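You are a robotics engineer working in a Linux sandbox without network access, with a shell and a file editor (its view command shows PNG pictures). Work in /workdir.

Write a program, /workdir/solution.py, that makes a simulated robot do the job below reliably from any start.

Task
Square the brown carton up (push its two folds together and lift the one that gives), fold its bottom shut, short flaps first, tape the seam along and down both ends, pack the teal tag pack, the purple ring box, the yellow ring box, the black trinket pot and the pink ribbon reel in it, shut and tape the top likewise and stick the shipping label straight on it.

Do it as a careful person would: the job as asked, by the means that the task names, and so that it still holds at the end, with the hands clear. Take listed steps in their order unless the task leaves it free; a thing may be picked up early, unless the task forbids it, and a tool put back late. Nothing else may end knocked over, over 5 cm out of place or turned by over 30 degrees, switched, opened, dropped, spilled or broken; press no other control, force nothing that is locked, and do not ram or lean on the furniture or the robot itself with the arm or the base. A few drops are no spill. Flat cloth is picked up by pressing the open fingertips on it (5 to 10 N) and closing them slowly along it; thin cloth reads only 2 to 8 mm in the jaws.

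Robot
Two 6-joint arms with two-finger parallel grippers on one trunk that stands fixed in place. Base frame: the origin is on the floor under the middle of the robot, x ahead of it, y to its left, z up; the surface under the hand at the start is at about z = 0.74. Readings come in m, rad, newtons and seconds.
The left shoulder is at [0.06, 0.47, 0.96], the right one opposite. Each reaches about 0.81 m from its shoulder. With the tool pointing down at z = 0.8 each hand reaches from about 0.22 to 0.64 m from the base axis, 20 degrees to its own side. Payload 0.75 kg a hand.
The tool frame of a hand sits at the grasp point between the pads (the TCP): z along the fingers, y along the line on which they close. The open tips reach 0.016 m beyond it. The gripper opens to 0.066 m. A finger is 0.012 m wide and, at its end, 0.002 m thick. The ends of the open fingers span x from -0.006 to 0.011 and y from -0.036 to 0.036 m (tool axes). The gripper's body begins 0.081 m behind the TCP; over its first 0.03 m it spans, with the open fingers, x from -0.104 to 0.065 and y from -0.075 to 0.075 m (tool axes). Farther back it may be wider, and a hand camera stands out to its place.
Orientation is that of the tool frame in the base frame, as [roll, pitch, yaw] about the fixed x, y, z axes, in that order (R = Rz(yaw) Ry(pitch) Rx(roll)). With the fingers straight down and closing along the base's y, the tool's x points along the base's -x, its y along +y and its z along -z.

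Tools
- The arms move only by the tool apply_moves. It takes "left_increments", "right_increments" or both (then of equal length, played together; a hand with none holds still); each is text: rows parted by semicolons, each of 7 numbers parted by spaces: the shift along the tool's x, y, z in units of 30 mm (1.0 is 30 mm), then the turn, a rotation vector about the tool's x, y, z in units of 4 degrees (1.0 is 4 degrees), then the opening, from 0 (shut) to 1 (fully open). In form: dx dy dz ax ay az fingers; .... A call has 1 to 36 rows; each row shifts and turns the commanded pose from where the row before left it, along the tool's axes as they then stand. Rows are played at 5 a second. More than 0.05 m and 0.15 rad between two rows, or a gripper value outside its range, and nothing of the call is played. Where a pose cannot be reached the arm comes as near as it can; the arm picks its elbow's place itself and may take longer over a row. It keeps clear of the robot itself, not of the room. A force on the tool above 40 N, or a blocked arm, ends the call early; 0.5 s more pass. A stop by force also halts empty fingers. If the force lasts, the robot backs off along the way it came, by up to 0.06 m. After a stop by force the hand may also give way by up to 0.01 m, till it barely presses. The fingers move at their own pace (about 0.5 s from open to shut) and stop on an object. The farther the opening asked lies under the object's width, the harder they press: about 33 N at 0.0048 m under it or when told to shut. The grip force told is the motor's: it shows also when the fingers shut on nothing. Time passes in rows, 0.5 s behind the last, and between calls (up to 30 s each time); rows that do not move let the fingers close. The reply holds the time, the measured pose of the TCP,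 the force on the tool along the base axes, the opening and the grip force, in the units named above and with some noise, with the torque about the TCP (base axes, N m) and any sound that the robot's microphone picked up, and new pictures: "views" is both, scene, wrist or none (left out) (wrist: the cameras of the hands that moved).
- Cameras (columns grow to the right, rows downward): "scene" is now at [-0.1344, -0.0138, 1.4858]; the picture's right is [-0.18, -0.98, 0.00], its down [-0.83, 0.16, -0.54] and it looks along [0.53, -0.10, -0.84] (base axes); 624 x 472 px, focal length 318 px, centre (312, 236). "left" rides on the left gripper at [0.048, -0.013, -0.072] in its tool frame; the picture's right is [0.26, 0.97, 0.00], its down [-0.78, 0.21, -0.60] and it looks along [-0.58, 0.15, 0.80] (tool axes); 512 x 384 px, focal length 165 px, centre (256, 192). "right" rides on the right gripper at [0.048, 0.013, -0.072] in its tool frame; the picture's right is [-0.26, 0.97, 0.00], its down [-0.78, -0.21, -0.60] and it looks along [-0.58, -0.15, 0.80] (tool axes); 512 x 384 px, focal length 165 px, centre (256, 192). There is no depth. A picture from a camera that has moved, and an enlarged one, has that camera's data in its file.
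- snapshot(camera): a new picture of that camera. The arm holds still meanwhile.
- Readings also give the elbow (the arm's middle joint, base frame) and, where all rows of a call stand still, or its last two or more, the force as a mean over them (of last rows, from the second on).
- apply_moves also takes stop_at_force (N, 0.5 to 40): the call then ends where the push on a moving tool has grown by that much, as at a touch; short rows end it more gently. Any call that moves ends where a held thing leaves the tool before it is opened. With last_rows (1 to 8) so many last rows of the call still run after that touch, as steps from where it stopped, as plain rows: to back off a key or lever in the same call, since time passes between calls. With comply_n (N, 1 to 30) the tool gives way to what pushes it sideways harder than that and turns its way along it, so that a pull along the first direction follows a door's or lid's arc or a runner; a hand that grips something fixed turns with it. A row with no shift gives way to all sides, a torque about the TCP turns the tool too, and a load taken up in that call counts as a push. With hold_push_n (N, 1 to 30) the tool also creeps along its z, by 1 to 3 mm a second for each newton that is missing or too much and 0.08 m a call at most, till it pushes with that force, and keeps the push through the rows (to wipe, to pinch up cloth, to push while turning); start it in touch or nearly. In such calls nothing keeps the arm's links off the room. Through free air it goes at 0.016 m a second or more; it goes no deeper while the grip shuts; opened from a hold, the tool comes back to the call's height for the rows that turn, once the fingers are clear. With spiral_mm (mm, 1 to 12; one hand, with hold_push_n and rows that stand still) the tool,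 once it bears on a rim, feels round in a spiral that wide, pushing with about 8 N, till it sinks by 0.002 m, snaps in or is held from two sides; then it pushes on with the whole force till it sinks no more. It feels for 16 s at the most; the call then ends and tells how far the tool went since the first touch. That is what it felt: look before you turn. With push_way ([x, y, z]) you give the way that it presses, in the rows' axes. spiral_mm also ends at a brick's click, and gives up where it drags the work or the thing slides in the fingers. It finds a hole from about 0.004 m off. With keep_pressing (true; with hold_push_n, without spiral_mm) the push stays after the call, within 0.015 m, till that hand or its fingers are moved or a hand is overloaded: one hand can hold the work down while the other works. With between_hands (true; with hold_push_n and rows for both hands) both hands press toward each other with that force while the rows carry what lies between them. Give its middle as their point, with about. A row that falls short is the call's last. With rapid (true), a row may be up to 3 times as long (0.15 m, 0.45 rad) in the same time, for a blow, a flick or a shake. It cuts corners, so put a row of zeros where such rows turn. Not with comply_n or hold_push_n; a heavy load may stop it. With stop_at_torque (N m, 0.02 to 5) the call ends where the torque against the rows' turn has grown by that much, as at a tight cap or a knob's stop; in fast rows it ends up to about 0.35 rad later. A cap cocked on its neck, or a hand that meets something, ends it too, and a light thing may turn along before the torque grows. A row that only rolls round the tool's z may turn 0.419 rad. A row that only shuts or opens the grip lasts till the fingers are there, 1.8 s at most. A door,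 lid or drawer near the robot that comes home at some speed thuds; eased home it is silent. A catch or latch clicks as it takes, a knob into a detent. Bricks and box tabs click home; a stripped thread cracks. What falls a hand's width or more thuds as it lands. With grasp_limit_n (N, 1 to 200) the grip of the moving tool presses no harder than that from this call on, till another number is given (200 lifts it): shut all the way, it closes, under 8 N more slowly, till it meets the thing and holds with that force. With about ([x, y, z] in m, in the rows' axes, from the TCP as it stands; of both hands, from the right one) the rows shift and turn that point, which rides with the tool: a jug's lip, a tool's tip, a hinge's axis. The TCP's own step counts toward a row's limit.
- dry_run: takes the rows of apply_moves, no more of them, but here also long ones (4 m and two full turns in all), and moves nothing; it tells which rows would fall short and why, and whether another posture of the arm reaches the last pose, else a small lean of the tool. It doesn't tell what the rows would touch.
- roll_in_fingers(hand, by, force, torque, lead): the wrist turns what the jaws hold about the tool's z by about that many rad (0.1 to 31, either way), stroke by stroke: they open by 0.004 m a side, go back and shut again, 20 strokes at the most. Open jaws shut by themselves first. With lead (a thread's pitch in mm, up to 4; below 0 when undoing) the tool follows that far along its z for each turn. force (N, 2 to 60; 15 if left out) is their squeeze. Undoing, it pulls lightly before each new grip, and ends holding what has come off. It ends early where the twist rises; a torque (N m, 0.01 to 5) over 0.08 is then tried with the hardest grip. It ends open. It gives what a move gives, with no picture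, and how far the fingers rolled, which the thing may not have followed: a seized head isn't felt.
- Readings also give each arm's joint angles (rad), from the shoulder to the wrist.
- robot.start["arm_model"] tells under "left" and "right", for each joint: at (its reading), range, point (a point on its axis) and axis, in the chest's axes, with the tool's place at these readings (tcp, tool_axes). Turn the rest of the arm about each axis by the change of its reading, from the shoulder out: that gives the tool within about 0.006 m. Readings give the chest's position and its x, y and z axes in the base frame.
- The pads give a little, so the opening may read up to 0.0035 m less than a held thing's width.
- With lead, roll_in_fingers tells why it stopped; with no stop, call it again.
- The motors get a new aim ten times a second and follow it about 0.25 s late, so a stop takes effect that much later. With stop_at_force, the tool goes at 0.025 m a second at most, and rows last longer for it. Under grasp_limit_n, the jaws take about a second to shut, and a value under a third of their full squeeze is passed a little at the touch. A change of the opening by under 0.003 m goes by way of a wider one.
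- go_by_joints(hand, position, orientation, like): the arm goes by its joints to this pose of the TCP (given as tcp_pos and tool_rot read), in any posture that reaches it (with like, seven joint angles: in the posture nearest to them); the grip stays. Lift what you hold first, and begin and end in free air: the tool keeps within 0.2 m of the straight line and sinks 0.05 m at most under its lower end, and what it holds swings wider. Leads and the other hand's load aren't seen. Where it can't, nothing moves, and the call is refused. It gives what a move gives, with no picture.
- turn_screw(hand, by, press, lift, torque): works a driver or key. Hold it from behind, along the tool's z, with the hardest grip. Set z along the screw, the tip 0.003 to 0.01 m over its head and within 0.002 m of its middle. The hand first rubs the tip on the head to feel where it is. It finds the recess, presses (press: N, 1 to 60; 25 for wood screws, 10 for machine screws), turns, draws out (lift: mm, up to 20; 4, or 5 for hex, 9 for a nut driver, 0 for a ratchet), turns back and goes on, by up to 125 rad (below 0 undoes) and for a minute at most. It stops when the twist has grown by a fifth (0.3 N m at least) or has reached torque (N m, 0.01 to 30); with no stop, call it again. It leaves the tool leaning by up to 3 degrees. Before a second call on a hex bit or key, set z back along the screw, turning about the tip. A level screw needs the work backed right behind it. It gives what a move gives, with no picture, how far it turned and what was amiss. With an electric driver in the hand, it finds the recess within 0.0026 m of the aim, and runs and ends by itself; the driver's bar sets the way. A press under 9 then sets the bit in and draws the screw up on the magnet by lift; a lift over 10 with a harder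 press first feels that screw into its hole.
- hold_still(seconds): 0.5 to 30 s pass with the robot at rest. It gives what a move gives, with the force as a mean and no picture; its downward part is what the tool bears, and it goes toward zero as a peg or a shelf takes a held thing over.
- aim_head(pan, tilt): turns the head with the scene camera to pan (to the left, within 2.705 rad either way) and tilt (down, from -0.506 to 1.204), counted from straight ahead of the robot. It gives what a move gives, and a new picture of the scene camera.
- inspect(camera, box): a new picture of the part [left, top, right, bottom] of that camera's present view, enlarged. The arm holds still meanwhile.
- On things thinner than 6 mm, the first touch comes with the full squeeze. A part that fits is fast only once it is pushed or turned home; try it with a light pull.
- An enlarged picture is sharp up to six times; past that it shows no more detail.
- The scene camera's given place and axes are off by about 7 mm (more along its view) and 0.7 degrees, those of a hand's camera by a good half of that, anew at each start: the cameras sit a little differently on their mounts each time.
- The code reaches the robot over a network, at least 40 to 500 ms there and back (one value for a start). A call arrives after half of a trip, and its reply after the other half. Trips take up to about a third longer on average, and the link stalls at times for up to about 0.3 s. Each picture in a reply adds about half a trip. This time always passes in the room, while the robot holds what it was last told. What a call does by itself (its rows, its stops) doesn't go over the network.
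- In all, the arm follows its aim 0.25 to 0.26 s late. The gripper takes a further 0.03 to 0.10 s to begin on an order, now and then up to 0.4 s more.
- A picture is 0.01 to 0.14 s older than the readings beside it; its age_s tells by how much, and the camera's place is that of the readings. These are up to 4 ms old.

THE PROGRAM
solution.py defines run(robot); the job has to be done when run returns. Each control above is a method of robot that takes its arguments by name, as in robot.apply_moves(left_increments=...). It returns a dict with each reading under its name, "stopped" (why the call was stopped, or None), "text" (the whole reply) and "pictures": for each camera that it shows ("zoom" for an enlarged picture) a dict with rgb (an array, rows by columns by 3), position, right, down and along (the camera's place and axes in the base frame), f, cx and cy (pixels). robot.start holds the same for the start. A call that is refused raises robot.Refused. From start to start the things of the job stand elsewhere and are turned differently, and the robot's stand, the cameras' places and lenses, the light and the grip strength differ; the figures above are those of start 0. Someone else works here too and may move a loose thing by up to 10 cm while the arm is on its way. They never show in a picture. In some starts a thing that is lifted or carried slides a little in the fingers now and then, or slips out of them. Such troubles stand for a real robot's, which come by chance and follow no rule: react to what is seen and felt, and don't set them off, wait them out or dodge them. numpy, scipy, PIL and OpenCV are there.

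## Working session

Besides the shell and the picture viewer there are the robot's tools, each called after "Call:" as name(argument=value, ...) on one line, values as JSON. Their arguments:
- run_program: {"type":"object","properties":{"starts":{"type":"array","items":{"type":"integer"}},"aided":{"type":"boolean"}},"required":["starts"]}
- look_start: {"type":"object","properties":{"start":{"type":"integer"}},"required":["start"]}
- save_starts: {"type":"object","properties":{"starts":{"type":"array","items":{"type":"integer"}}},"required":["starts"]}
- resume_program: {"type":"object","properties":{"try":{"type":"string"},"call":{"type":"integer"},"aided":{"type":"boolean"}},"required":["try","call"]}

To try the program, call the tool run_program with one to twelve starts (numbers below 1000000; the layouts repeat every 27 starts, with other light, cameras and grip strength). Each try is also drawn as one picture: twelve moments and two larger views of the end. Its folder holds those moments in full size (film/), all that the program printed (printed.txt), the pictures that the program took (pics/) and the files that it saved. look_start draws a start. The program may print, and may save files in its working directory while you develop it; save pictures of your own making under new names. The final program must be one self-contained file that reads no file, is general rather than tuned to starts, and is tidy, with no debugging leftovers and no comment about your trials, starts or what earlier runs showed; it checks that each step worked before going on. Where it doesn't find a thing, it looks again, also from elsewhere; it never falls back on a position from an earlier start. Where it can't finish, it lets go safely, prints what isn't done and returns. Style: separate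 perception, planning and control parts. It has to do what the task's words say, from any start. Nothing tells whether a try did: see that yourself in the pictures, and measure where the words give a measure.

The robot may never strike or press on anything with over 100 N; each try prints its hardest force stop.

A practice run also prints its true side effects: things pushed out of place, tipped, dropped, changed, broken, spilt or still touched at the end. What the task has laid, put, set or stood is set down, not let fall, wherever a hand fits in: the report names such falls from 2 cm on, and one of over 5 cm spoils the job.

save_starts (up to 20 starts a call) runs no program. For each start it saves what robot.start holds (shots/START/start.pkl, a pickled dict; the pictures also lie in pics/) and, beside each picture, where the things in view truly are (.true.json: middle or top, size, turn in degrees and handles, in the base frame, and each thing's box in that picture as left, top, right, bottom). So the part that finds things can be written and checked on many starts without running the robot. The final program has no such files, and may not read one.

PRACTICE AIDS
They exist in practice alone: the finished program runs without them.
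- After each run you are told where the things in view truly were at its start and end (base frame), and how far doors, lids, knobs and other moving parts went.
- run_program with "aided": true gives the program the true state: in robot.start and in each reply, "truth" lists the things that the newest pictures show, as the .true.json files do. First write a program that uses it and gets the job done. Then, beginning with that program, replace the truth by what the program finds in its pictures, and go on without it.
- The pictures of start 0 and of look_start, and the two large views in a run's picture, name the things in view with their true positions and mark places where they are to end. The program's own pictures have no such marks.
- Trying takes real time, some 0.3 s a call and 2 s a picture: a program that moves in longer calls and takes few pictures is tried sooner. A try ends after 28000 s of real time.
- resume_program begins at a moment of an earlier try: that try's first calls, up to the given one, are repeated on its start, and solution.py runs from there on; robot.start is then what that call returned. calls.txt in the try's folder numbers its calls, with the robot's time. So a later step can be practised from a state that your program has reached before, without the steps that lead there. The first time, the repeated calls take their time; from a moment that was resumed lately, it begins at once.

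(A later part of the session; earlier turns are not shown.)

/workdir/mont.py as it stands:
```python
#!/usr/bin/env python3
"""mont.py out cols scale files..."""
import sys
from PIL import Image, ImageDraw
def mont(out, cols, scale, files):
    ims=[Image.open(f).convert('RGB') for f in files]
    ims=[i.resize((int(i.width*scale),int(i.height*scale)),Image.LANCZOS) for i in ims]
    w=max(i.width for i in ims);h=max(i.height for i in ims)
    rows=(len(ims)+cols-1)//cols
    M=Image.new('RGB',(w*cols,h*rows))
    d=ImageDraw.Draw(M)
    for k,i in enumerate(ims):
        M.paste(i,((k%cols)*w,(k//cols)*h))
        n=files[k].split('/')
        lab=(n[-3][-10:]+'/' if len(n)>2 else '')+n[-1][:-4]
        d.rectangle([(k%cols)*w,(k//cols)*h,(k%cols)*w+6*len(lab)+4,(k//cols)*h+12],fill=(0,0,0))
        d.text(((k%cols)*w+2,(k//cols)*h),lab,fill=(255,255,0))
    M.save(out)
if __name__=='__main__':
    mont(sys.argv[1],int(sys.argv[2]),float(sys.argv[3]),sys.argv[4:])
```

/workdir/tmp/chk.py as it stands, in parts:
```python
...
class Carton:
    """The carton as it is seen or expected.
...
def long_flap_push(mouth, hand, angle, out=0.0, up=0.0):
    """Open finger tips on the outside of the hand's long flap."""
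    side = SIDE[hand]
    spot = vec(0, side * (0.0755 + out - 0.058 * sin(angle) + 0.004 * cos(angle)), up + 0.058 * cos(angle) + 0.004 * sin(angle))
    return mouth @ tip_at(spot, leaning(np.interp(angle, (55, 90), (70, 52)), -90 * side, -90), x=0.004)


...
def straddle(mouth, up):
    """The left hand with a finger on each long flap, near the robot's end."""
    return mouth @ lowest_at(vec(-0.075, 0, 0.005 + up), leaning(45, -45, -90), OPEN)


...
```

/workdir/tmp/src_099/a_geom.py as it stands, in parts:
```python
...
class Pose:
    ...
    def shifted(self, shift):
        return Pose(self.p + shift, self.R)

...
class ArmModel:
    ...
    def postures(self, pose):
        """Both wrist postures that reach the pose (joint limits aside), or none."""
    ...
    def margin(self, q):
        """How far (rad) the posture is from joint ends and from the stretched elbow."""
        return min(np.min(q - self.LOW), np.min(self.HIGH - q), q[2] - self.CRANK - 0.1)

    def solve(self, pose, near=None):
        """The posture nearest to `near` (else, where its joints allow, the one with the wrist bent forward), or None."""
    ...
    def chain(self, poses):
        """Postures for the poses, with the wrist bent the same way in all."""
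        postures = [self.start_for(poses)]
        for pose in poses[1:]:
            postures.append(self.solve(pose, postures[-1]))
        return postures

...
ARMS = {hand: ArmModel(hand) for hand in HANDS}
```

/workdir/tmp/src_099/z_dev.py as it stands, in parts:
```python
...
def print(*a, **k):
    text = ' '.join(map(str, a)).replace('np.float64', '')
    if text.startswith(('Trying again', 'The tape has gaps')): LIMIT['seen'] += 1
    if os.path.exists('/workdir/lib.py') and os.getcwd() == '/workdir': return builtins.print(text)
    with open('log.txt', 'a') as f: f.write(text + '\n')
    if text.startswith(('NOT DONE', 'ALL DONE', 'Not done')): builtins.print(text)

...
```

```bash
cd /workdir && P=runs/099_start86/pics; ./mont.py tmp/m.png 4 0.6 $P/541_zoom.png $P/543_zoom.png $P/572_zoom.png $P/574_zoom.png $P/595_zoom.png $P/607_right.png $P/622_zoom.png $P/624_zoom.png $P/641_zoom.png $P/643_zoom.png $P/664_zoom.png $P/749_zoom.png; grep -n "def legs" -A42 src/a_geom.py; grep -n "^def straddle" -A14 src/m_plan.py;  grep -n "^def long_flap_push" -A14 src/m_plan.py; grep -n "^def gun_ready" -A10 src/m_plan.py; grep -n "^def gun_room" -A10 src/m_plan.py; grep -n "^class Places" -A50 src/m_plan.py
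```

```text
232:    def legs(self, q, goal):
233-        """The way to the goal, as (posture, whether the wrist straightens on the way to it). Only its bend changes then."""
234-        if abs(q[4] - goal[4]) < 0.1 or q[4] * goal[4] > 0 and abs(goal[4]) > min(self.STRAIGHT, abs(q[4])):
235-            return [(goal, False)]
236-        before = q + (goal - q) * min(1, q[4] / (q[4] - goal[4]))
237-        after = before.copy()
238-        before[4], after[4] = np.clip((q[4], goal[4]), -0.3, 0.3)
239-        return [(before, False), (after, True), (goal, False)]
240-
241-
242-ARMS = {hand: ArmModel(hand) for hand in HANDS}
189:def straddle(mouth, up):
190-    """The left hand with a finger on each long flap, near the robot's end."""
191-    return mouth @ lowest_at(vec(-0.075, 0, 0.005 + up), leaning(45, -45, -90), OPEN)
192-
193-
194-def top_pin(mouth, up):
195-    """The left hand on the left flap, beside the tape."""
196-    return mouth @ lowest_at(vec(0.05, 0.045, 0.004 + up), leaning(58, -90, -90), OPEN)
197-
198-
199-def far_end_view(mouth):
200-    """The right hand behind the carton, its camera facing the far end."""
201-    return mouth @ Pose((0.17, -0.05, 0.035), leaning(20, 45, 180))
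202-
203-
177:def long_flap_push(mouth, hand, angle, out=0.0, up=0.0):
178-    """Open finger tips on the outside of the hand's long flap."""
179-    side = SIDE[hand]
180-    spot = vec(0, side * (0.0755 + out - 0.058 * sin(angle) + 0.004 * cos(angle)), up + 0.058 * cos(angle) + 0.004 * sin(angle))
181-    return mouth @ tip_at(spot, leaning(np.interp(angle, (55, 90), (70, 52)), -90 * side, -90), x=0.004)
182-
183-
184-def wedge(mouth, up):
185-    """The right hand between the edges of the short flaps, in the half that the left flap doesn't cover."""
186-    return mouth @ tip_at(vec(0, -0.035, up), leaning(10, 90, 90))
187-
188-
189-def straddle(mouth, up):
190-    """The left hand with a finger on each long flap, near the robot's end."""
191-    return mouth @ lowest_at(vec(-0.075, 0, 0.005 + up), leaning(45, -45, -90), OPEN)
272:def gun_ready(mouth):
273-    """Where the gun waits, over and to the right of the carton."""
274-    return gun_pose(mouth, 0.08, 0.06, 20).shifted(-0.17 * Y)
275-
276-
277-# A strip's course, as (x, z, lean): the roller presses at each spot on a face, and goes round the corners in the air.
278-UP_FAR_END = [(0.1245, z, 3) for z in (-0.048, -0.03, -0.012)]
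279-ROUND_FAR_CORNER = [(0.129, -0.006, 10), (0.128, 0.024, 17), (0.101, 0.023, 17)]
280-ALONG_SEAM = [(x, 0.0155, np.interp(x, (-0.105, -0.02, 0.04, 0.1), (50, 32, 21, 16)))
281-              for x in (0.102, 0.064, 0.026, -0.012, -0.05, -0.076, -0.1)]
282-ROUND_NEAR_CORNER = [(-0.11, 0.022, 51), (-0.134, 0.016, 54), (-0.13, -0.011, 56)]
286:def gun_room(mouth):
287-    """The room (rad) that the right arm's joints have at the far end, where it has to reach farthest."""
288-    return ARMS['right'].best_ease([gun_pose(mouth, *spot) @ GUN_HELD.inv() for spot in UP_FAR_END + ROUND_FAR_CORNER])
289-
290-
291-# ---- The goods ----
292-
293-GENTLE_GRIP = 12  # N; the goods crack under the full squeeze
294-
295-# In the carton: x, y, and the tilt toward the end wall that keeps the gripper's body inside.
296-SLOTS = {'teal tag pack': (0.0, 0.027, 0), 'purple ring box': (-0.058, 0.038, 9), 'yellow ring box': (-0.054, -0.041, 6),
58:class Places:
59-    """Where the work is done: clear of the board on the left, yet in reach of the left hand."""
60-
61-    def __init__(self, board):
62-        edge = min(board.at(BOARD_HALF * (a, b, 0))[1] for a in (-1, 1) for b in (-1, 1))
63-        self.stretch = np.interp(edge, (-0.054, -0.005), (1.4, 0))  # how much the left hand's spots have to come toward it
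64-        self.flat = level(0.445 - 0.006 * self.stretch, min(-0.06, edge - 0.145 + 0.003 * self.stretch), rad(-90))
65-        self.slide = vec(0.445 + np.clip(edge - 0.035, -0.05, 0) - self.flat.p[0], min(0, edge - 0.205 - self.flat.p[1]), 0)  # gives the left hand room to lean over
66-        self.closing = {stance: level(x, min(-0.10, edge - 0.097), 0) for stance, x in (('upended', 0.365), ('on end', 0.375), ('upright', 0.385))}
67-        self.shearing = self.closing['upended'].shifted(0.045 * X)
68-        self.relays = [level(x, min(-0.02, edge - 0.05), 0) for x in (0.32, 0.39)]
69-        self.spare = [level(*board.at(x, y, 0)[:2], 0, TABLE + BOARD_HEIGHT) for x in (-0.06, 0, 0.06) for y in (-0.085, -0.03, 0.03, 0.085)]
70-        self.spare.append(level(0.37, 2 * board.p[1] - edge + 0.05, 0))
71-        self.packing = level(0.365, self.relays[0].p[1] - 0.237, 0)
72-
73-    def is_laid_out(self, sheet):
74-        """Whether the lying carton has its middle and its right fold at the work place."""
75-        return all(np.linalg.norm(sheet.at(x * X) - self.flat.at(x * X)) < reach for x, reach in ((0, 0.02), (0.26, 0.025)))
76-
77-    def gun_shift(self, gun):
78-        """How far the tape gun has to be moved to let the right hand work at the right fold."""
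79-        fold = self.flat.at(0.3, -0.015, 0)
80-        return next((-aside * Y for aside in (0, 0.03) if np.linalg.norm(gun.p - aside * Y - fold) > 0.105), -0.05 * Y)
81-
82-
83-# ---- The lying carton. `sheet` is its place: x toward the right fold, y toward the top flaps. ----
84-
85-def drag_spot(x):
86-    """A spot on the upper face."""
87-    return vec(x, 0, np.interp(x, (-0.1, -0.06, 0.11), (0.0072, 0.0085, 0.012)))
88-
89-
90-def drag_pose(sheet, hand, x, lean, up=0.0):
91-    return lowest_at(sheet.at(drag_spot(x)) + up * Z, leaning(lean, -60 * SIDE[hand], -90 * (hand == 'left')))
92-
93-
94-def drag_holds(start, goal, obstacles):
95-    """For each hand that can drag the carton from the start to the goal, where and with what lean it does."""
96-    holds = {}
97-    for hand, spots, leans in (('left', (-0.06, -0.08, -0.095), (28, 36, 44, 22)), ('right', (0.11,), (15, 25, 35))):
98-        hold, merit = roomiest(hand, itertools.product(spots, leans), obstacles, SHUT,
99-                               lambda x, lean: [drag_pose(sheet, hand, x, lean, up) for sheet in (start, goal) for up in (0.12, 0)])
100-        if merit > 0.65:
101-            holds[hand] = hold
102-    return holds
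103-
104-
105-WALL_PINS = [(-0.025, 0.008, 48), (-0.035, 0.008, 48), (-0.095, 0.004, 36), (-0.095, -0.003, 30)]  # x, y and lean
106-
107-
108-def wall_pin(sheet, x, y, lean, up=0.0):
```

View /workdir/tmp/m.png

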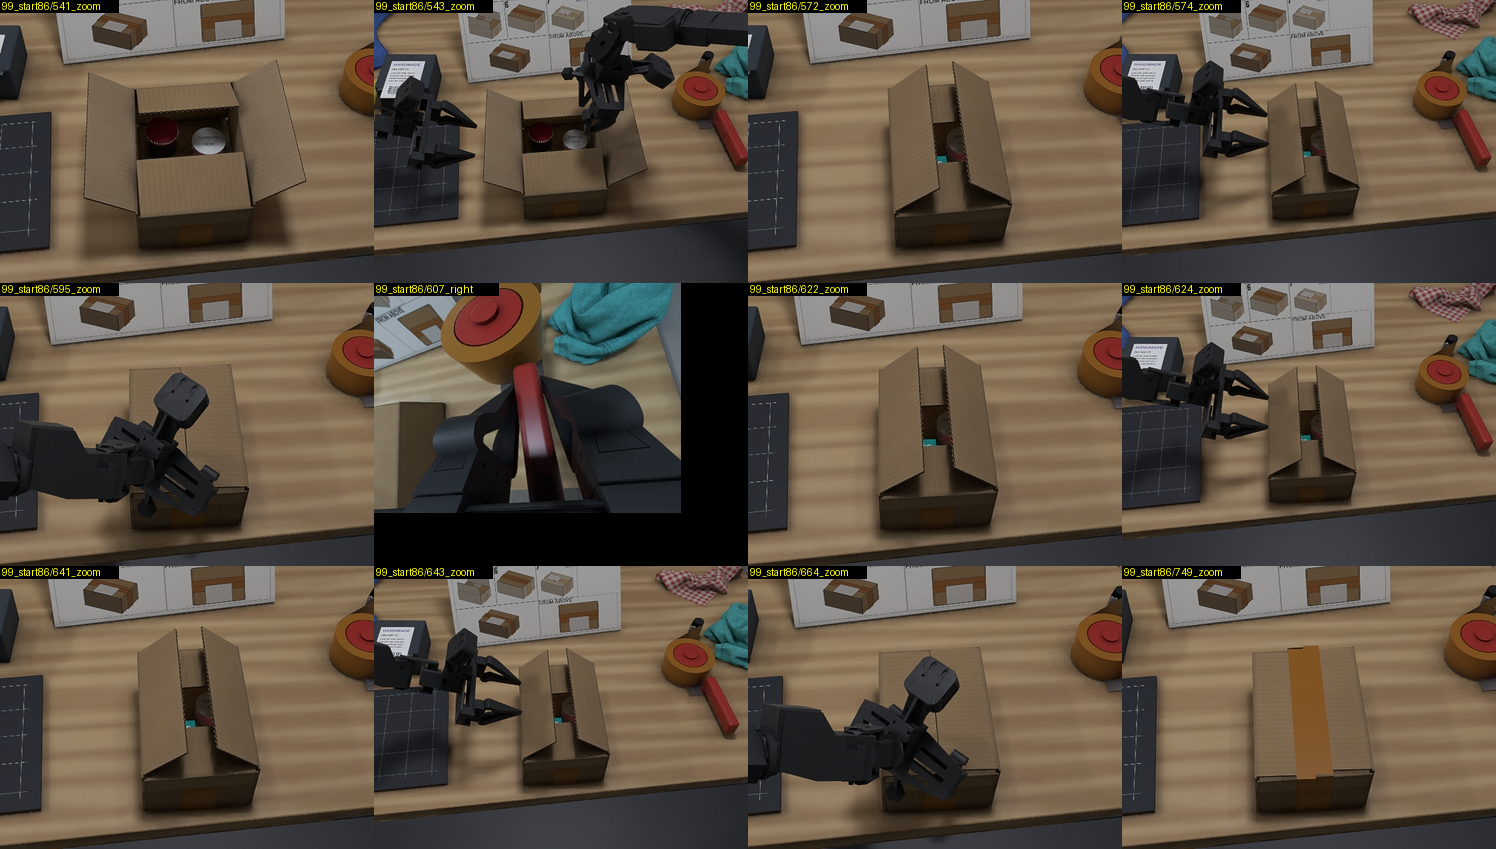

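```bash
cd /workdir && sed -n 120,242p src/a_geom.py; cat py; ./py <<'EOF'
np.set_printoptions(precision=2,suppress=True)
m=ARMS['left']
for stance,x in (('upended',.365),('upright',.385)):
  for y in (-.10,-.115,-.13,-.15):
    c=Carton(stance,x,y,0); mouth=c.mouth
    seq=[long_flap_push(mouth,'left',-50,.04,.09),long_flap_push(mouth,'left',-50,.03),long_flap_push(mouth,'left',0),long_flap_push(mouth,'left',40),long_flap_push(mouth,'left',62),long_flap_push(mouth,'left',90),long_flap_push(mouth,'left',45),long_flap_push(mouth, 'left', 35, up=0.035).shifted(-0.07 * X)]
    q=m.chain(seq[:1])[0]
    print(stance,y)
    for p in seq:
        q=m.solve(p,q); print('   ',q)
    for p in (straddle(mouth,.07),straddle(mouth,0)):
        print('  S',[q for q in m.postures(p) if m.margin(q)>0])
EOF
```

```text
    z = unit(fingers)
    y = unit(closing - z * (closing @ z))
    return np.column_stack([np.cross(y, z), y, z])


class ArmModel:
    """Closed-form kinematics of one arm, with the joints counted as on the right arm."""

    UPPER, FORE, HAND, CRANK = 0.3059, 0.300, 0.1997, 0.1965
    LOW = vec(-2.9, -1.73, 0.1, -2.9, -1.75, -2.9)
    HIGH = vec(2.9, 1.17, 3.0, 2.9, 2.1, 2.9)
    STRAIGHT = 0.15  # rad; bent less, the wrist's two rolls cannot be told apart
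    FLANGE = np.array([[0., 0, 1], [0, 1, 0], [-1, 0, 0]])

    def __init__(self, hand):
        side = -1 if hand == 'left' else 1
        self.shoulder = vec(0.06, -0.47 * side, 0.96)
        self.signs = vec(side, 1, 1, side, 1, side)

    def from_reading(self, angles):
        return np.delete(np.asarray(angles, float), 2) * self.signs

    def to_reading(self, q):
        return [float(a) for a in np.insert(q * self.signs, 2, 0.0)]

    def links(self, q):
        """Elbow, wrist and tool pose at joint angles q."""
        waist = turn(Z, q[0])
        lean = q[1] + self.CRANK
        elbow = self.shoulder + self.UPPER * waist @ vec(math.sin(lean), 0, math.cos(lean))
        fore = waist @ turn(Y, q[1] + q[2] - math.pi / 2)
        wrist = elbow + self.FORE * fore[:, 0]
        R = fore @ turn(X, q[3]) @ turn(Y, q[4]) @ turn(X, q[5]) @ self.FLANGE
        return elbow, wrist, Pose(wrist + self.HAND * R[:, 2], R)

    def tool(self, q):
        return self.links(q)[2]

    def spine(self, q):
        """Points from the elbow to the fingers."""
        elbow, wrist, tool = self.links(q)
        return [*np.linspace(elbow, wrist, 5), *np.linspace(wrist, tool.backed(0.08).p, 3)]

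    def torques(self, q, force, point):
        """Joint torques that exert the force at a point given in the tool's frame."""
        here = self.tool(q).at(point)
        return np.array([(self.tool(q + step).at(point) - here) @ force / 1e-5 for step in 1e-5 * np.eye(6)])

    def postures(self, pose):
        """Both wrist postures that reach the pose (joint limits aside), or none."""
        d = pose.p - self.HAND * pose.R[:, 2] - self.shoulder
        span = np.linalg.norm(d)
        if not 0.03 < span < self.UPPER + self.FORE:
            return []
        inner = math.acos((self.UPPER ** 2 + span ** 2 - self.FORE ** 2) / (2 * self.UPPER * span))
        knee = math.acos((self.UPPER ** 2 + self.FORE ** 2 - span ** 2) / (2 * self.UPPER * self.FORE))
        lean = math.atan2(math.hypot(d[0], d[1]), d[2]) - inner
        q0, q1, q2 = bearing(d), lean - self.CRANK, math.pi - knee + self.CRANK
        M = (turn(Z, q0) @ turn(Y, q1 + q2 - math.pi / 2)).T @ pose.R @ self.FLANGE.T
        bend = math.acos(np.clip(M[0, 0], -1, 1))
        q3, q5 = math.atan2(M[1, 0], -M[2, 0]), math.atan2(M[0, 1], M[0, 2])
        return [vec(q0, q1, q2, q3, bend, q5),
                vec(q0, q1, q2, wrap(q3 + math.pi), -bend, wrap(q5 + math.pi))]

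    def margin(self, q):
        """How far (rad) the posture is from joint ends and from the stretched elbow."""
        return min(np.min(q - self.LOW), np.min(self.HIGH - q), q[2] - self.CRANK - 0.1)

    def solve(self, pose, near=None):
        """The posture nearest to `near` (else, where its joints allow, the one with the wrist bent forward), or None."""
        options = self.postures(pose)
        if not options:
            return None
        if near is None:
            return max(options, key=lambda q: min(self.margin(q), 0.2) + 0.01 * (q[4] > 0))
        options = [near + wrap(q - near) for q in options]
        return min(options, key=lambda q: np.abs(q - near).sum())

    def ease(self, q, poses):
        """The least room (rad, up to 0.3) that the joints have on the way from q through the poses."""
        least = 0.3
        for pose in poses:
            q = self.solve(pose, q)
            if q is None:
                return -1.0
            least = min(least, self.margin(q), q[2] - self.CRANK - 0.3)
        return least

    def start_for(self, poses):
        """The posture at the first pose from which the others are best reached, or None."""
        return max(self.postures(poses[0]), key=lambda q: min(self.ease(q, poses), 0.2) + 0.01 * (q[4] > 0), default=None)

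    def chain(self, poses):
        """Postures for the poses, with the wrist bent the same way in all."""
        postures = [self.start_for(poses)]
        for pose in poses[1:]:
            postures.append(self.solve(pose, postures[-1]))
        return postures

    def best_ease(self, poses):
        return max((self.ease(q, poses) for q in self.postures(poses[0])), default=-1.0)

    def reaches(self, poses):
        return self.best_ease(poses) > 0.1

    def carried(self, q, shift):
        """The posture that shifts the tool, as far as it can, without moving the wrist's joints."""
        goal = self.tool(q).p + shift
        low, high = self.LOW[:3] + (0, 0.02, 0.4), self.HIGH[:3] - 0.02
        arm = optimize.least_squares(lambda a: self.tool(np.r_[a, q[3:]]).p - goal, np.clip(q[:3], low, high), bounds=(low, high))
        return np.r_[arm.x, q[3:]]

    def legs(self, q, goal):
        """The way to the goal, as (posture, whether the wrist straightens on the way to it). Only its bend changes then."""
        if abs(q[4] - goal[4]) < 0.1 or q[4] * goal[4] > 0 and abs(goal[4]) > min(self.STRAIGHT, abs(q[4])):
            return [(goal, False)]
        before = q + (goal - q) * min(1, q[4] / (q[4] - goal[4]))
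        after = before.copy()
        before[4], after[4] = np.clip((q[4], goal[4]), -0.3, 0.3)
        return [(before, False), (after, True), (goal, False)]


ARMS = {hand: ArmModel(hand) for hand in HANDS}
#!/bin/bash
# py : run stdin as python with the library loaded
cd /workdir; (echo "import sys; sys.path.insert(0,'/workdir'); from lib import *
def ck(p): return unplain(pickle.load(open('/workdir/runs/'+p+'.pkl','rb')))"; cat) > tmp/_py$$.py; python3 tmp/_py$$.py; rm tmp/_py$$.py
upended -0.1
    [-0.59  0.15  1.91 -1.5   0.9   1.93]
    [-0.62  0.34  1.99 -1.73  0.89  2.27]
    [-0.76  0.41  1.77 -1.7   0.76  2.09]
    [-0.82  0.5   1.65 -1.71  0.7   2.06]
    [-0.85  0.55  1.58 -1.61  0.65  1.96]
    [-0.9   0.61  1.41 -1.03  0.61  1.39]
    [-0.83  0.52  1.64 -1.72  0.7   2.07]
    [-0.94  0.3   1.83 -1.78  0.6   2.07]
  S [array([-1.31,  0.47,  1.31,  0.56,  0.73, -0.82]), array([-1.31,  0.47,  1.31, -2.58, -0.73,  2.32])]
  S [array([-1.31,  0.55,  1.43,  0.71,  0.57, -1.01]), array([-1.31,  0.55,  1.43, -2.43, -0.57,  2.13])]
upended -0.115
    [-0.63  0.17  1.88 -1.51  0.87  1.91]
    [-0.65  0.36  1.95 -1.75  0.86  2.26]
    [-0.78  0.44  1.72 -1.69  0.73  2.07]
    [-0.84  0.53  1.59 -1.7   0.68  2.03]
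    [-0.87  0.58  1.52 -1.59  0.63  1.91]
    [-0.92  0.64  1.34 -0.99  0.61  1.33]
    [-0.85  0.55  1.58 -1.7   0.68  2.03]
    [-0.96  0.34  1.78 -1.77  0.58  2.04]
  S [array([-1.31,  0.52,  1.22,  0.54,  0.76, -0.8 ]), array([-1.31,  0.52,  1.22, -2.6 , -0.76,  2.34])]
  S [array([-1.31,  0.59,  1.34,  0.68,  0.6 , -0.98]), array([-1.31,  0.59,  1.34, -2.46, -0.6 ,  2.16])]
upended -0.13
    [-0.66  0.2   1.84 -1.51  0.84  1.9 ]
    [-0.68  0.38  1.91 -1.75  0.84  2.24]
    [-0.81  0.47  1.67 -1.69  0.71  2.04]
    [-0.86  0.57  1.54 -1.68  0.66  1.99]
    [-0.89  0.62  1.45 -1.56  0.61  1.87]
    [-0.94  0.68  1.26 -0.94  0.62  1.27]
    [-0.87  0.58  1.52 -1.68  0.66  1.99]
    [-0.98  0.37  1.72 -1.75  0.56  2.01]
  S [array([-1.32,  0.58,  1.12,  0.53,  0.8 , -0.78]), array([-1.32,  0.58,  1.12, -2.61, -0.8 ,  2.36])]
  S [array([-1.32,  0.64,  1.25,  0.65,  0.64, -0.95]), array([-1.32,  0.64,  1.25, -2.49, -0.64,  2.2 ])]
upended -0.15
    [-0.7   0.24  1.79 -1.51  0.81  1.87]
    [-0.72  0.42  1.86 -1.76  0.81  2.22]
    [-0.84  0.51  1.6  -1.67  0.68  1.99]
    [-0.89  0.61  1.45 -1.65  0.63  1.93]
    [-0.92  0.67  1.36 -1.51  0.59  1.79]
    [-0.96  0.74  1.15 -0.87  0.63  1.18]
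    [-0.9   0.63  1.44 -1.65  0.63  1.93]
    [-1.01  0.42  1.64 -1.72  0.53  1.96]
  S [array([-1.33,  0.66,  0.98,  0.51,  0.86, -0.75]), array([-1.33,  0.66,  0.98, -2.64, -0.86,  2.39])]
  S [array([-1.33,  0.72,  1.12,  0.61,  0.69, -0.9 ]), array([-1.33,  0.72,  1.12, -2.53, -0.69,  2.24])]
upright -0.1
    [-0.57  0.33  1.93 -1.64  0.92  2.18]
    [-0.59  0.55  1.94 -1.83  0.94  2.47]
    [-0.73  0.59  1.74 -1.82  0.81  2.3 ]
    [-0.79  0.68  1.61 -1.84  0.76  2.26]
    [-0.82  0.73  1.53 -1.75  0.69  2.16]
    [-0.87  0.77  1.37 -1.2   0.58  1.62]
    [-0.8   0.7   1.59 -1.84  0.75  2.26]
    [-0.9   0.48  1.84 -1.97  0.69  2.34]
  S [array([-1.27,  0.57,  1.4 ,  0.67,  0.56, -0.95]), array([-1.27,  0.57,  1.4 , -2.47, -0.56,  2.2 ])]
  S [array([-1.27,  0.68,  1.45,  0.89,  0.43, -1.2 ]), array([-1.27,  0.68,  1.45, -2.25, -0.43,  1.95])]
upright -0.115
    [-0.6   0.35  1.89 -1.65  0.89  2.16]
    [-0.62  0.57  1.9  -1.84  0.92  2.45]
    [-0.75  0.62  1.69 -1.82  0.79  2.27]
    [-0.81  0.71  1.55 -1.83  0.73  2.22]
    [-0.84  0.76  1.47 -1.73  0.67  2.12]
    [-0.89  0.8   1.3  -1.15  0.57  1.55]
    [-0.82  0.72  1.54 -1.83  0.73  2.22]
    [-0.92  0.51  1.78 -1.97  0.66  2.31]
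  S [array([-1.28,  0.61,  1.31,  0.64,  0.59, -0.92]), array([-1.28,  0.61,  1.31, -2.5 , -0.59,  2.23])]
  S [array([-1.28,  0.72,  1.37,  0.83,  0.47, -1.14]), array([-1.28,  0.72,  1.37, -2.31, -0.47,  2.  ])]
upright -0.13
    [-0.63  0.37  1.86 -1.66  0.87  2.14]
    [-0.65  0.59  1.86 -1.85  0.9   2.43]
    [-0.78  0.64  1.64 -1.82  0.76  2.24]
    [-0.83  0.74  1.49 -1.81  0.71  2.19]
    [-0.86  0.79  1.41 -1.7   0.65  2.07]
    [-0.91  0.84  1.23 -1.1   0.58  1.48]
    [-0.84  0.75  1.48 -1.81  0.7   2.18]
    [-0.95  0.54  1.73 -1.96  0.64  2.28]
  S [array([-1.28,  0.66,  1.22,  0.61,  0.63, -0.89]), array([-1.28,  0.66,  1.22, -2.53, -0.63,  2.26])]
  S [array([-1.28,  0.77,  1.28,  0.78,  0.5 , -1.08]), array([-1.28,  0.77,  1.28, -2.36, -0.5 ,  2.06])]
upright -0.15
    [-0.67  0.4   1.8  -1.66  0.83  2.12]
    [-0.69  0.62  1.8  -1.87  0.86  2.4 ]
    [-0.81  0.68  1.56 -1.8   0.73  2.2 ]
    [-0.86  0.78  1.41 -1.78  0.68  2.13]
    [-0.89  0.83  1.31 -1.66  0.62  1.99]
    [-0.93  0.9   1.11 -1.02  0.59  1.37]
    [-0.87  0.79  1.39 -1.78  0.67  2.13]
    [-0.97  0.58  1.65 -1.93  0.6   2.23]
  S [array([-1.29,  0.74,  1.09,  0.58,  0.68, -0.84]), array([-1.29,  0.74,  1.09, -2.56, -0.68,  2.3 ])]
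  S [array([-1.29,  0.83,  1.15,  0.71,  0.55, -1.01]), array([-1.29,  0.83,  1.15, -2.43, -0.55,  2.13])]
```

```bash
cd /workdir && for s in 82 75 80 76 79; do echo "== $s"; ls runs/099_start$s/pics | grep png | sed 's/_zoom.png/z/;s/_right.png/R/;s/_left.png/L/' | sed -n 26,400p | tr '\n' ' '; echo; done; sed -n 1,57p src/m_plan.py
```

```text
== 82
042z 043z 044z 045z 046z 051z 062z 063z 064z 067z 078z 081z 092z 094z 105z 111z 127z 130z 143z 146z 154z 157z 165z 167z 186z 188z 190z 199z 201z 211z 213z 245z 246z 250R 257R 261R 263R 265R 267R 270R 272R 274R 276R 278R 280R 282R 284R 286R 293R 295R 297R 305R 307R 309R 311R 313R 315R 317R 319R 321R 324R 326R 328R 343z 344z 347R 349z 350z 355z 369z 374z 388z 389z 390z 394z 400z 402z 416z 417z 418z 421L 431z 432z 435R 444R 447z 448z 451L 461z 462z 465R 475R 478z 479z 482L 491z 492z 495R 505R 508z 509z 512L 521z 522z 526R 535R 538z 539z 542L 552z 553z 556R 565R 568z 570z 580z 582z 589z 591z 621z 622z 627R 638z 639z 640z 642z 662z 663z 667R 673R 677R 680R 682R 684R 686R 688R 690R 692R 694R 696R 698R 704R 706R 708R 715R 717R 719R 721R 724R 726R 728R 730R 732R 734R 736R 738R 750z 751z 752z 753z 755R 758z 759z 760z 761z 762z 765z 770z 773z 816z 817z 818z 819z 
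== 75
041z 042z 043z 044z 045z 050z 061z 067z 084z 087z 101z 103z 112z 115z 123z 126z 145z 146z 148z 157z 159z 191z 192z 197R 203R 208R 210R 212R 214R 216R 218R 220R 222R 225R 227R 229R 231R 238R 240R 242R 249R 251R 253R 255R 257R 259R 261R 263R 265R 267R 282z 283z 286R 288z 289z 294z 308z 309z 310z 316z 330z 331z 332z 335z 342z 344z 351z 352z 353z 355z 369z 370z 371z 374L 382z 383z 386L 397z 398z 401R 410R 414z 415z 418L 427z 428z 431R 441R 444z 445z 448L 458z 459z 462R 471R 474z 475z 478L 488z 489z 492R 501R 504z 505z 509L 518z 519z 522R 531R 535z 537z 546z 549z 557z 559z 589z 590z 594R 600R 605R 607R 609R 611R 613R 615R 617R 619R 621R 623R 629R 631R 633R 640R 643R 645R 647R 649R 651R 653R 655R 657R 659R 661R 676z 680z 692z 693z 696R 698z 699z 700z 705z 711z 714z 758z 759z 
== 80
043z 044z 045z 046z 047z 052z 063z 069z 090z 092z 103z 106z 119z 122z 130z 133z 141z 142z 143z 146z 165z 166z 168z 177z 179z 189z 191z 223z 224z 228R 235R 241R 243R 245R 247R 249R 251R 253R 255R 257R 260R 262R 268R 271R 273R 279R 281R 283R 285R 288R 290R 292R 294R 296R 298R 300R 302R 304R 306R 321z 322z 324R 326z 327z 332z 346z 352z 366z 367z 368z 371z 377z 380z 387z 388z 389z 391z 405z 406z 407z 410L 420z 421z 424R 433R 436z 437z 441L 450z 451z 454R 464R 467z 468z 471L 480z 481z 485R 494R 497z 498z 501L 511z 512z 515R 524R 527z 528z 531L 541z 542z 545R 554R 557z 559z 569z 571z 578z 581z 611z 612z 616R 622R 627R 629R 631R 633R 635R 637R 639R 642R 644R 646R 652R 654R 656R 662R 664R 666R 668R 670R 672R 674R 676R 678R 680R 683R 697z 698z 699z 700z 703R 706z 707z 708z 709z 710z 713z 718z 721z 764z 765z 766z 767z 
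== 76
041z 042z 043z 044z 045z 048z 059z 063z 074z 076z 087z 090z 100z 106z 122z 125z 135z 137z 150z 153z 161z 164z 172z 173z 174z 177z 195z 196z 199z 208z 210z 222z 224z 255z 256z 259R 266R 272R 274R 276R 278R 280R 282R 284R 286R 288R 290R 292R 294R 301R 303R 305R 312R 314R 316R 318R 320R 322R 324R 326R 328R 330R 343z 344z 346R 348z 349z 355z 369z 374z 388z 389z 390z 393z 399z 402z 415z 416z 417z 420L 428z 429z 432L 442z 443z 446R 455R 458z 459z 462L 472z 473z 476R 485R 489z 490z 493R 502R 505z 506z 509L 519z 520z 523R 532R 535z 536z 540L 549z 550z 553R 562R 565z 568z 577z 580z 587z 590z 620z 621z 625R 631R 636R 638R 640R 642R 644R 646R 648R 650R 652R 654R 656R 663R 665R 667R 673R 675R 677R 679R 681R 683R 685R 687R 689R 691R 693R 708z 709z 710z 711z 713R 715z 716z 717z 718z 719z 724z 730z 733z 777z 778z 779z 780z 
== 79
041z 042z 043z 044z 045z 050z 061z 067z 085z 087z 101z 104z 112z 115z 123z 124z 125z 128z 147z 148z 150z 159z 161z 175z 176z 177z 179z 189z 192z 200z 202z 233z 234z 239R 245R 251R 253R 255R 257R 259R 261R 263R 265R 267R 270R 272R 278R 280R 283R 289R 291R 293R 295R 297R 299R 301R 304R 306R 308R 310R 324z 325z 327R 330z 331z 336z 350z 355z 369z 370z 371z 374z 381z 383z 397z 398z 399z 402L 411z 412z 415R 425R 428z 429z 432L 442z 443z 446R 455R 458z 459z 462L 472z 473z 476R 485R 488z 489z 493L 502z 503z 506R 515R 519z 520z 523L 532z 533z 536R 545R 549z 551z 560z 563z 571z 573z 603z 604z 608R 614R 618R 621R 623R 625R 627R 629R 631R 633R 635R 637R 639R 645R 647R 649R 655R 657R 659R 662R 664R 666R 668R 670R 672R 674R 676R 690z 691z 692z 693z 696R 698z 699z 700z 701z 702z 707z 712z 715z 759z 760z 761z 762z 
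# ======================================================================================
# Planning: where the hands have to be (angles in degrees)
# ======================================================================================

SIDE = {'left': 1, 'right': -1}
TIP = 0.016  # from the TCP to the finger tips
MIRROR = {'right': vec(1, 1, 1, 1, 1, 1), 'left': vec(-1, 1, 1, -1, 1, -1)}
BASE_PLATE = Figure.block(vec(-0.3, -1, 0.5), vec(0.178, 1, 0.833))
PARKED = vec(-0.25, -0.70, 2.25, 0, 1.5, -0.25)
SURVEY = [vec(0.70, 0.30, 1.55, 0.0, 1.05, 0.15), vec(0.90, 0.35, 1.60, -0.83, 1.40, -0.05),
          vec(1.28, 0.08, 1.95, -0.80, 1.35, 0.72), vec(1.33, -0.10, 2.10, -0.90, 1.12, 2.30),
          vec(0.55, -0.22, 2.36, -0.80, 0.45, 0.90), vec(-0.07, -0.62, 2.44, 0.78, 1.10, -0.30)]


def leaning(lean, toward, roll):
    """Tool axes with the fingers leaning from straight down toward a bearing; unrolled, they close in that plane."""
    way = heading(rad(toward))
    fingers = way * sin(lean) - Z * cos(lean)
    return tool_axes(fingers, turn(fingers, rad(roll)) @ (way * cos(lean) + Z * sin(lean)))


def tip_at(point, axes, x=0.0025, y=0.0):
    """The tool pose that puts the spot (x, y) of the finger tips at the point."""
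    return Pose(point - axes @ vec(x, y, TIP), axes)


def lowest_at(point, axes, opening=SHUT):
    """The tool pose that puts the lowest edge of the finger tips at the point."""
    return Pose(point - axes @ lowest_spot(axes, opening), axes)


def lowest_spot(axes, opening=SHUT):
    corners = np.array([(x, side * (opening / 2 + 0.002), TIP) for x in (-0.006, 0.008) for side in (-1, 1)])
    heights = corners @ axes[2]
    return corners[heights < heights.min() + 0.001].mean(0)


def hand_outline(opening):
    """Points on the fingers, the rail and the two cameras, in the tool's frame."""
    fingers = [(x * (0.008 + 0.021 * t), side * (opening / 2 + thick * (0.002 + 0.024 * t)), TIP - 0.068 * t)
               for t in np.linspace(0, 1, 8) for x in (-1, 0, 1) for side in (-1, 1) for thick in (0, 1)]
    blocks = (((-0.025, 0.025), (-0.076, 0.076), (-0.1, -0.075)), ((-0.12, -0.07), (-0.021, 0.021), (-0.135, -0.093)),
              ((0.04, 0.062), (-0.022, 0.022), (-0.097, -0.072)))
    lattices = [np.meshgrid(*(np.linspace(low, high, 2 + int((high - low) / 0.014)) for low, high in block)) for block in blocks]
    return np.concatenate([fingers, *(np.stack(lattice, -1).reshape(-1, 3) for lattice in lattices)])


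def roomiest(hand, options, obstacles, opening, poses_for):
    """The first option whose poses the hand takes with room to spare, and a merit of 1; failing that, the best one and less."""
    model, outline = ARMS[hand], hand_outline(opening)

    def merit(poses):
        return min(1, model.best_ease(poses) / 0.08, obstacles.distance(np.concatenate([pose.at(outline) for pose in poses])) / 0.01)

    return max(((option, merit(poses_for(*option))) for option in options), key=lambda result: result[1])
```

```bash
cd /workdir && z(){ s=$1; shift; for n in "$@"; do ls runs/099_start$s/pics/${n}_*.png; done; }; ./mont.py tmp/m.png 5 0.48 $(z 82 621 622 627 638 639) $(z 75 342 344 351 353 355) $(z 80 377 380 387 389 391) $(z 76 208 210 222 224) $(z 79 159 161 175 177 189 200)
```

```text
(no output)
```

View /workdir/tmp/m.png

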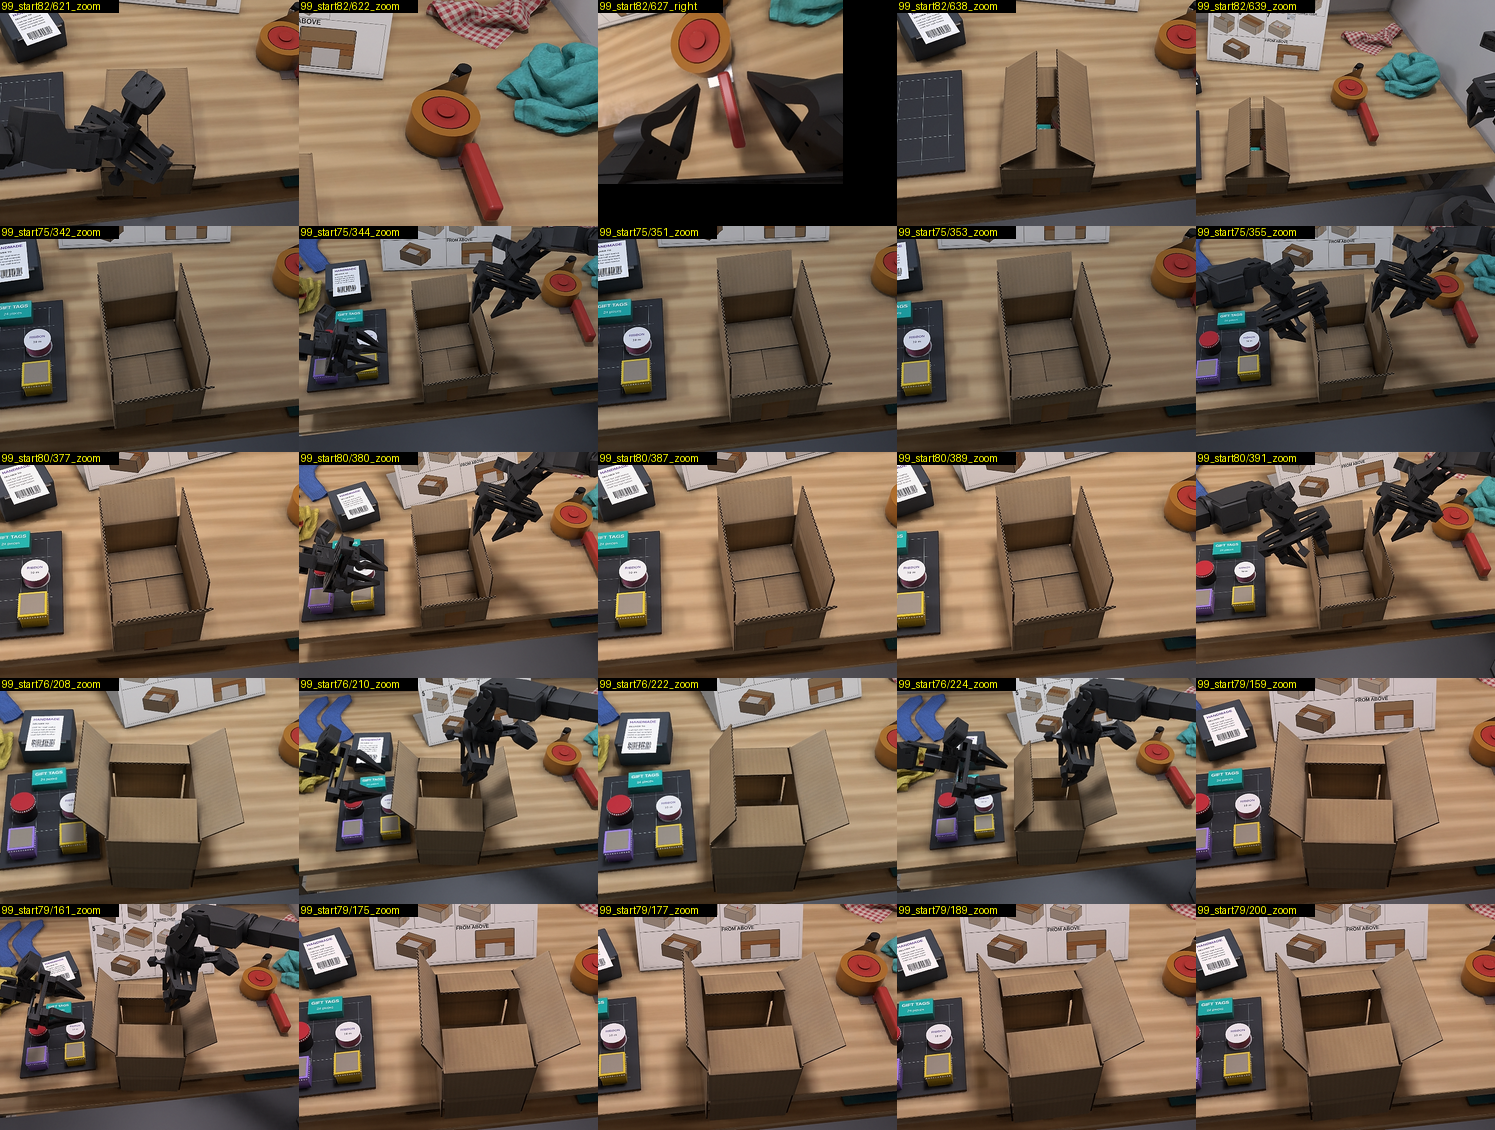

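```bash
cd /workdir && cat src/d_edges.py; cat tmp/given.py
```

```text
# ======================================================================================
# Perception: laying wire figures of things on the edges in a picture
# ======================================================================================

class Figure:
    """Lines to be seen (pairs of ends), and the panels (corner and two sides) that may hide them."""

    def __init__(self, lines=(), panels=()):
        self.lines, self.panels = np.reshape(lines, (-1, 2, 3)), np.reshape(panels, (-1, 3, 3))

    def __add__(self, other):
        return Figure(np.r_[self.lines, other.lines], np.r_[self.panels, other.panels])

    def placed(self, frame):
        return Figure(frame.at(self.lines), self.panels @ frame.R.T + np.outer((1, 0, 0), frame.p))

    @classmethod
    def panel(cls, corner, a, b, sides=4):
        ends = [corner, corner + b, corner + a + b, corner + a, corner]
        return cls(list(zip(ends, ends[1:]))[:sides], [corner, a, b])

    @classmethod
    def oblong(cls, length, width, height):
        return cls(cls.panel(vec(-length / 2, -width / 2, height), length * X, width * Y).lines)

    @classmethod
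    def block(cls, low, high):
        sides, figure = np.diag(high - low), cls()
        for k in range(3):
            a, b = sides[k - 1], sides[k - 2]
            figure += cls.panel(low, a, b, sides=0) + cls.panel(high, -a, -b, sides=0)
            figure += cls([(corner, corner + sides[k]) for corner in (low, low + a, low + b, low + a + b)])
        return figure

    @classmethod
    def loop(cls, corners):
        return cls(list(zip(corners, np.roll(corners, -1, 0))))

    @classmethod
    def ring(cls, centre, radius):
        return cls.loop([centre + radius * heading(rad(angle)) for angle in range(0, 360, 15)])

    @classmethod
    def drum(cls, centre, radius, half):
        low, high = cls.ring(centre - half * Z, radius), cls.ring(centre + half * Z, radius)
        return low + high + cls(panels=[(a, b - a, 2 * half * Z) for a, b in low.lines])

    def stations(self, spacing):
        """Evenly spread places on the lines, as (line, share of its length)."""
        counts = np.maximum(1, np.round(np.linalg.norm(self.lines[:, 1] - self.lines[:, 0], axis=1) / spacing))
        return np.repeat(np.arange(len(counts)), counts.astype(int)), np.concatenate([(np.arange(n) + 0.5) / n for n in counts])

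    def points(self, stations):
        line, share = stations
        return self.lines[line, 0] + share[:, None] * (self.lines[line, 1] - self.lines[line, 0])

    def hides(self, points, eye):
        corner, a, b = self.panels.transpose(1, 0, 2)
        normal = np.cross(a, b)
        normal /= np.linalg.norm(normal, axis=1, keepdims=True)
        front, behind = ((eye - corner) * normal).sum(1), ((corner - points[:, None]) * normal).sum(2)
        through = (front * behind > 0) & (np.abs(behind) > 0.0025)
        hit = eye + (points - eye)[:, None] * (front / np.where(through, front + behind, 1))[..., None] - corner
        for side in (a, b):
            through &= np.abs((hit * side).sum(2) / (side * side).sum(1) - 0.5) < 0.51
        return through.any(1)

    def distance(self, points):
        """How near the points come to the panels."""
        corner, a, b = self.panels.transpose(1, 0, 2)
        off = points[:, None] - corner
        for side in (a, b):
            off = off - side * np.clip((off * side).sum(2) / (side * side).sum(1), 0, 1)[..., None]
        return np.linalg.norm(off, axis=2).min()


class Edges:
    """How plainly (0 to 1) a picture shows a straight edge, by direction and pixel."""

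    WAYS, FAINT, CHANCE = 12, 0.07, 0.25

    def __init__(self, picture, unknown=None):
        self.picture = picture
        logs = cv2.GaussianBlur(np.log(picture.rgb.astype(np.float32) + 15), (0, 0), 0.8)
        right, down = cv2.Sobel(logs, -1, 1, 0, scale=0.35), cv2.Sobel(logs, -1, 0, 1, scale=0.35)
        steps = []
        for angle in np.arange(self.WAYS) * math.pi / self.WAYS:
            run = np.round(5 * heading(angle)[:2]).astype(int)
            line = cv2.line(np.zeros((11, 11), np.float32), 5 - run, 5 + run, 1)
            step = cv2.filter2D(down * math.cos(angle) - right * math.sin(angle), -1, line / line.sum())
            steps.append(cv2.transform(step * step, np.ones((1, 3), np.float32)))
        peak = cv2.dilate(np.max(steps, 0), np.ones((3, 3))) + 1e-9
        self.sharp = np.square(steps) / (peak * (peak + self.FAINT ** 2))
        self.known = np.ones(self.sharp.shape, bool) & (True if unknown is None else ~unknown)

    def spread(self, pixels):
        """The map with each edge widened by so many pixels a side, less what chance gives."""
        size = 2 * round(pixels) + 1
        return self.known * np.array([cv2.blur(cv2.dilate(way, np.ones((size, size))), (size, size)) - self.CHANCE
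                                      for way in self.sharp])

    def read(self, table, x, y, tangents):
        """The table's values at the pixels, for edges in these directions; nought outside the picture."""
        way = np.round(np.arctan2(tangents[..., 1], tangents[..., 0]) * self.WAYS / math.pi).astype(int) % self.WAYS
        height, width = self.known.shape[1:]
        inside = (x >= 0) & (x < width) & (y >= 0) & (y < height)
        return np.take(table, ((way * height + y.astype(int)) * width + x.astype(int)) * inside) * inside


class Match:
    """The values for which a shape (a function from values to a Figure) lies best on a picture's edges."""

    STEP, SPACING = 0.005, 0.007

    def __init__(self, edges, shape, guess, doubt):
        self.edges, self.picture, self.shape = edges, edges.picture, shape
        self.guess, self.doubt = np.array(guess, float), np.array(doubt, float)
        self.values = self.guess.copy()
        figure = shape(self.guess)
        self.stations = figure.stations(self.SPACING)
        self.scale = self.picture.f / self.picture.pose.local(figure.lines.mean((0, 1)))[2]
        self.size = np.linalg.norm(np.ptp(figure.lines.reshape(-1, 3), axis=0)) / 2
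        self.wide = edges.spread(0.6 * self.STEP * self.scale)
        self.quality = self.score = 0.0

    def view(self, values):
        """The figure's points, their lines' directions in the picture, and how much each point counts.

        Points that fall together in the picture share one count.
        """
        figure = self.shape(values)
        points, ends = figure.points(self.stations), figure.lines[self.stations[0]]
        run = self.picture.pixels(ends[:, 1]) - self.picture.pixels(ends[:, 0])
        tangents = run / (np.linalg.norm(run, axis=1, keepdims=True) + 1e-9)
        seen = ~figure.hides(points, self.picture.pose.p)
        pixels = self.picture.pixels(points[seen]) / (self.SPACING * self.scale)
        pairs = spatial.cKDTree(np.c_[pixels, 2 * tangents[seen] ** 2]).query_pairs(0.7, output_type='ndarray')
        weight = np.zeros(len(points))
        weight[seen] = 1 / (1 + np.bincount(pairs.ravel(), minlength=seen.sum()))
        return points, tangents, weight

    def rough(self, values):
        points, tangents, weight = self.view(values)
        return (self.edges.read(self.wide, *self.picture.pixels(points).T, tangents) - Edges.CHANCE) @ weight

    def places(self, reach, swing, count):
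        """The best few values that differ from the guess by a level shift and a turn (the first three values)."""
        steps = np.arange(-round(reach / self.STEP), round(reach / self.STEP) + 1) * self.STEP
        shifts = np.stack(np.meshgrid(steps, steps, [0], indexing='ij'), -1) @ self.picture.pose.R
        turns = np.linspace(-swing, swing, 1 + 2 * math.ceil(swing / min(0.2, 2 * self.STEP / self.size)))
        scores = []
        for angle in turns:
            points, tangents, weight = self.view(self.guess + angle * np.eye(len(self.guess))[2])
            used = np.flatnonzero(weight)[::1 + np.count_nonzero(weight) // 200]
            local = self.picture.pose.local(points[used]).T.astype(np.float32)[:, None, None]
            x, y, z = local + np.moveaxis(shifts, -1, 0).astype(np.float32)
            z = np.maximum(z, 0.01)
            x, y = (float(centre) + float(self.picture.f) * side / z for centre, side in zip(self.picture.centre, (x, y)))
            scores.append(self.edges.read(self.wide, x, y, tangents[used]) @ weight[used] * weight.sum() / weight[used].sum())
        scores = np.array(scores)
        peaks = np.argwhere(scores == ndimage.maximum_filter(scores, 5))
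        best = peaks[np.argsort(-scores[tuple(peaks.T)])[:count]]
        return [np.r_[self.guess[:3] + (steps[i], steps[j], turns[k]), self.guess[3:]] for k, i, j in best
                if scores.max() - scores[k, i, j] <= 0.25 * abs(scores.max())]

    def scan(self, values, index, options):
        """The values with one of them set to the best of its options."""
        trials = np.tile(values, (len(options), 1))
        trials[:, index] = options
        offs = (options - self.guess[index]) / self.doubt[index]
        return trials[np.argmax([self.rough(trial) for trial in trials] - 0.6 * offs ** 2)]

    def refine(self, values):
        """Draw the lines onto the nearest edges, looking less and less far to their sides."""
        sides = np.arange(-12, 12.1, 0.5)
        for window in np.geomspace(max(2.0, self.STEP * self.scale), 1.5, 12):
            points, tangents, weight = self.view(values)
            pixels, normals = self.picture.pixels(points), tangents[:, ::-1] * (-1, 1)
            weight = weight * self.edges.read(self.edges.known, *pixels.T, tangents)
            found = self.edges.read(self.edges.sharp, *(pixels.T[..., None] + normals.T[..., None] * sides), tangents[:, None])
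            pull = found * np.exp(-0.5 * (sides / window) ** 2)
            miss = pull @ sides / (pull.sum(1) + 1e-6)
            trust = np.sqrt(weight * pull.max(1)) / (2 * window)
            slopes = np.transpose([((self.picture.pixels(self.shape(values + step).points(self.stations)) - pixels) * normals).sum(1)
                                   for step in 1e-3 * np.diag(self.doubt)]) / 1e-3
            change = np.linalg.lstsq(np.r_[slopes * trust[:, None], np.eye(len(values))],
                                     np.r_[1.3 * miss * trust, (self.guess - values) / self.doubt], rcond=None)[0]
            values = values + change * self.doubt
        plain = (found * np.exp(-0.5 * (sides / max(2.0, 0.002 * self.scale)) ** 2)).max(1)
        return values, (plain - Edges.CHANCE) @ weight, plain @ weight / (weight.sum() + 10)

    def solve(self, starts=None, scanned=None):
        """Refine from each start, trying the options in {index: options} on the way, and keep the best."""
        results = []
        for values in [self.guess] if starts is None else starts:
            for _ in range(2 if scanned else 1):
                for index, options in (scanned or {}).items():
                    values = self.scan(values, index, options)
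                values, score, quality = self.refine(values)
            results.append((values, score, quality))
        self.values, self.score, self.quality = max(results, key=lambda result: result[1])
        return self


import json,glob
def given(path):
    d=json.load(open(path[:-4]+'.json')); d['rgb']=cv2.imread(path)[...,::-1].copy()
    pic=Picture.given(d)
    base=sorted(glob.glob(os.path.dirname(path)+'/*zoom.png'))[:3]
    if path.endswith('zoom.png'):
        table = grid(level(0, 0, 0), (0.3, 0.6), (-0.6, 0), 0.004); cols=[]
        for b in base:
            e=json.load(open(b[:-4]+'.json')); e['rgb']=cv2.imread(b)[...,::-1].copy(); p=Picture.given(e); cols.append(p.sample(table)[p.shows(table)])
        c=np.concatenate(cols); pic.gains=Eyes.TABLE_COLOUR/np.median(c[c[:,0]>1.2*c[:,2]],0)
    return pic
DEV['pics']=False
```

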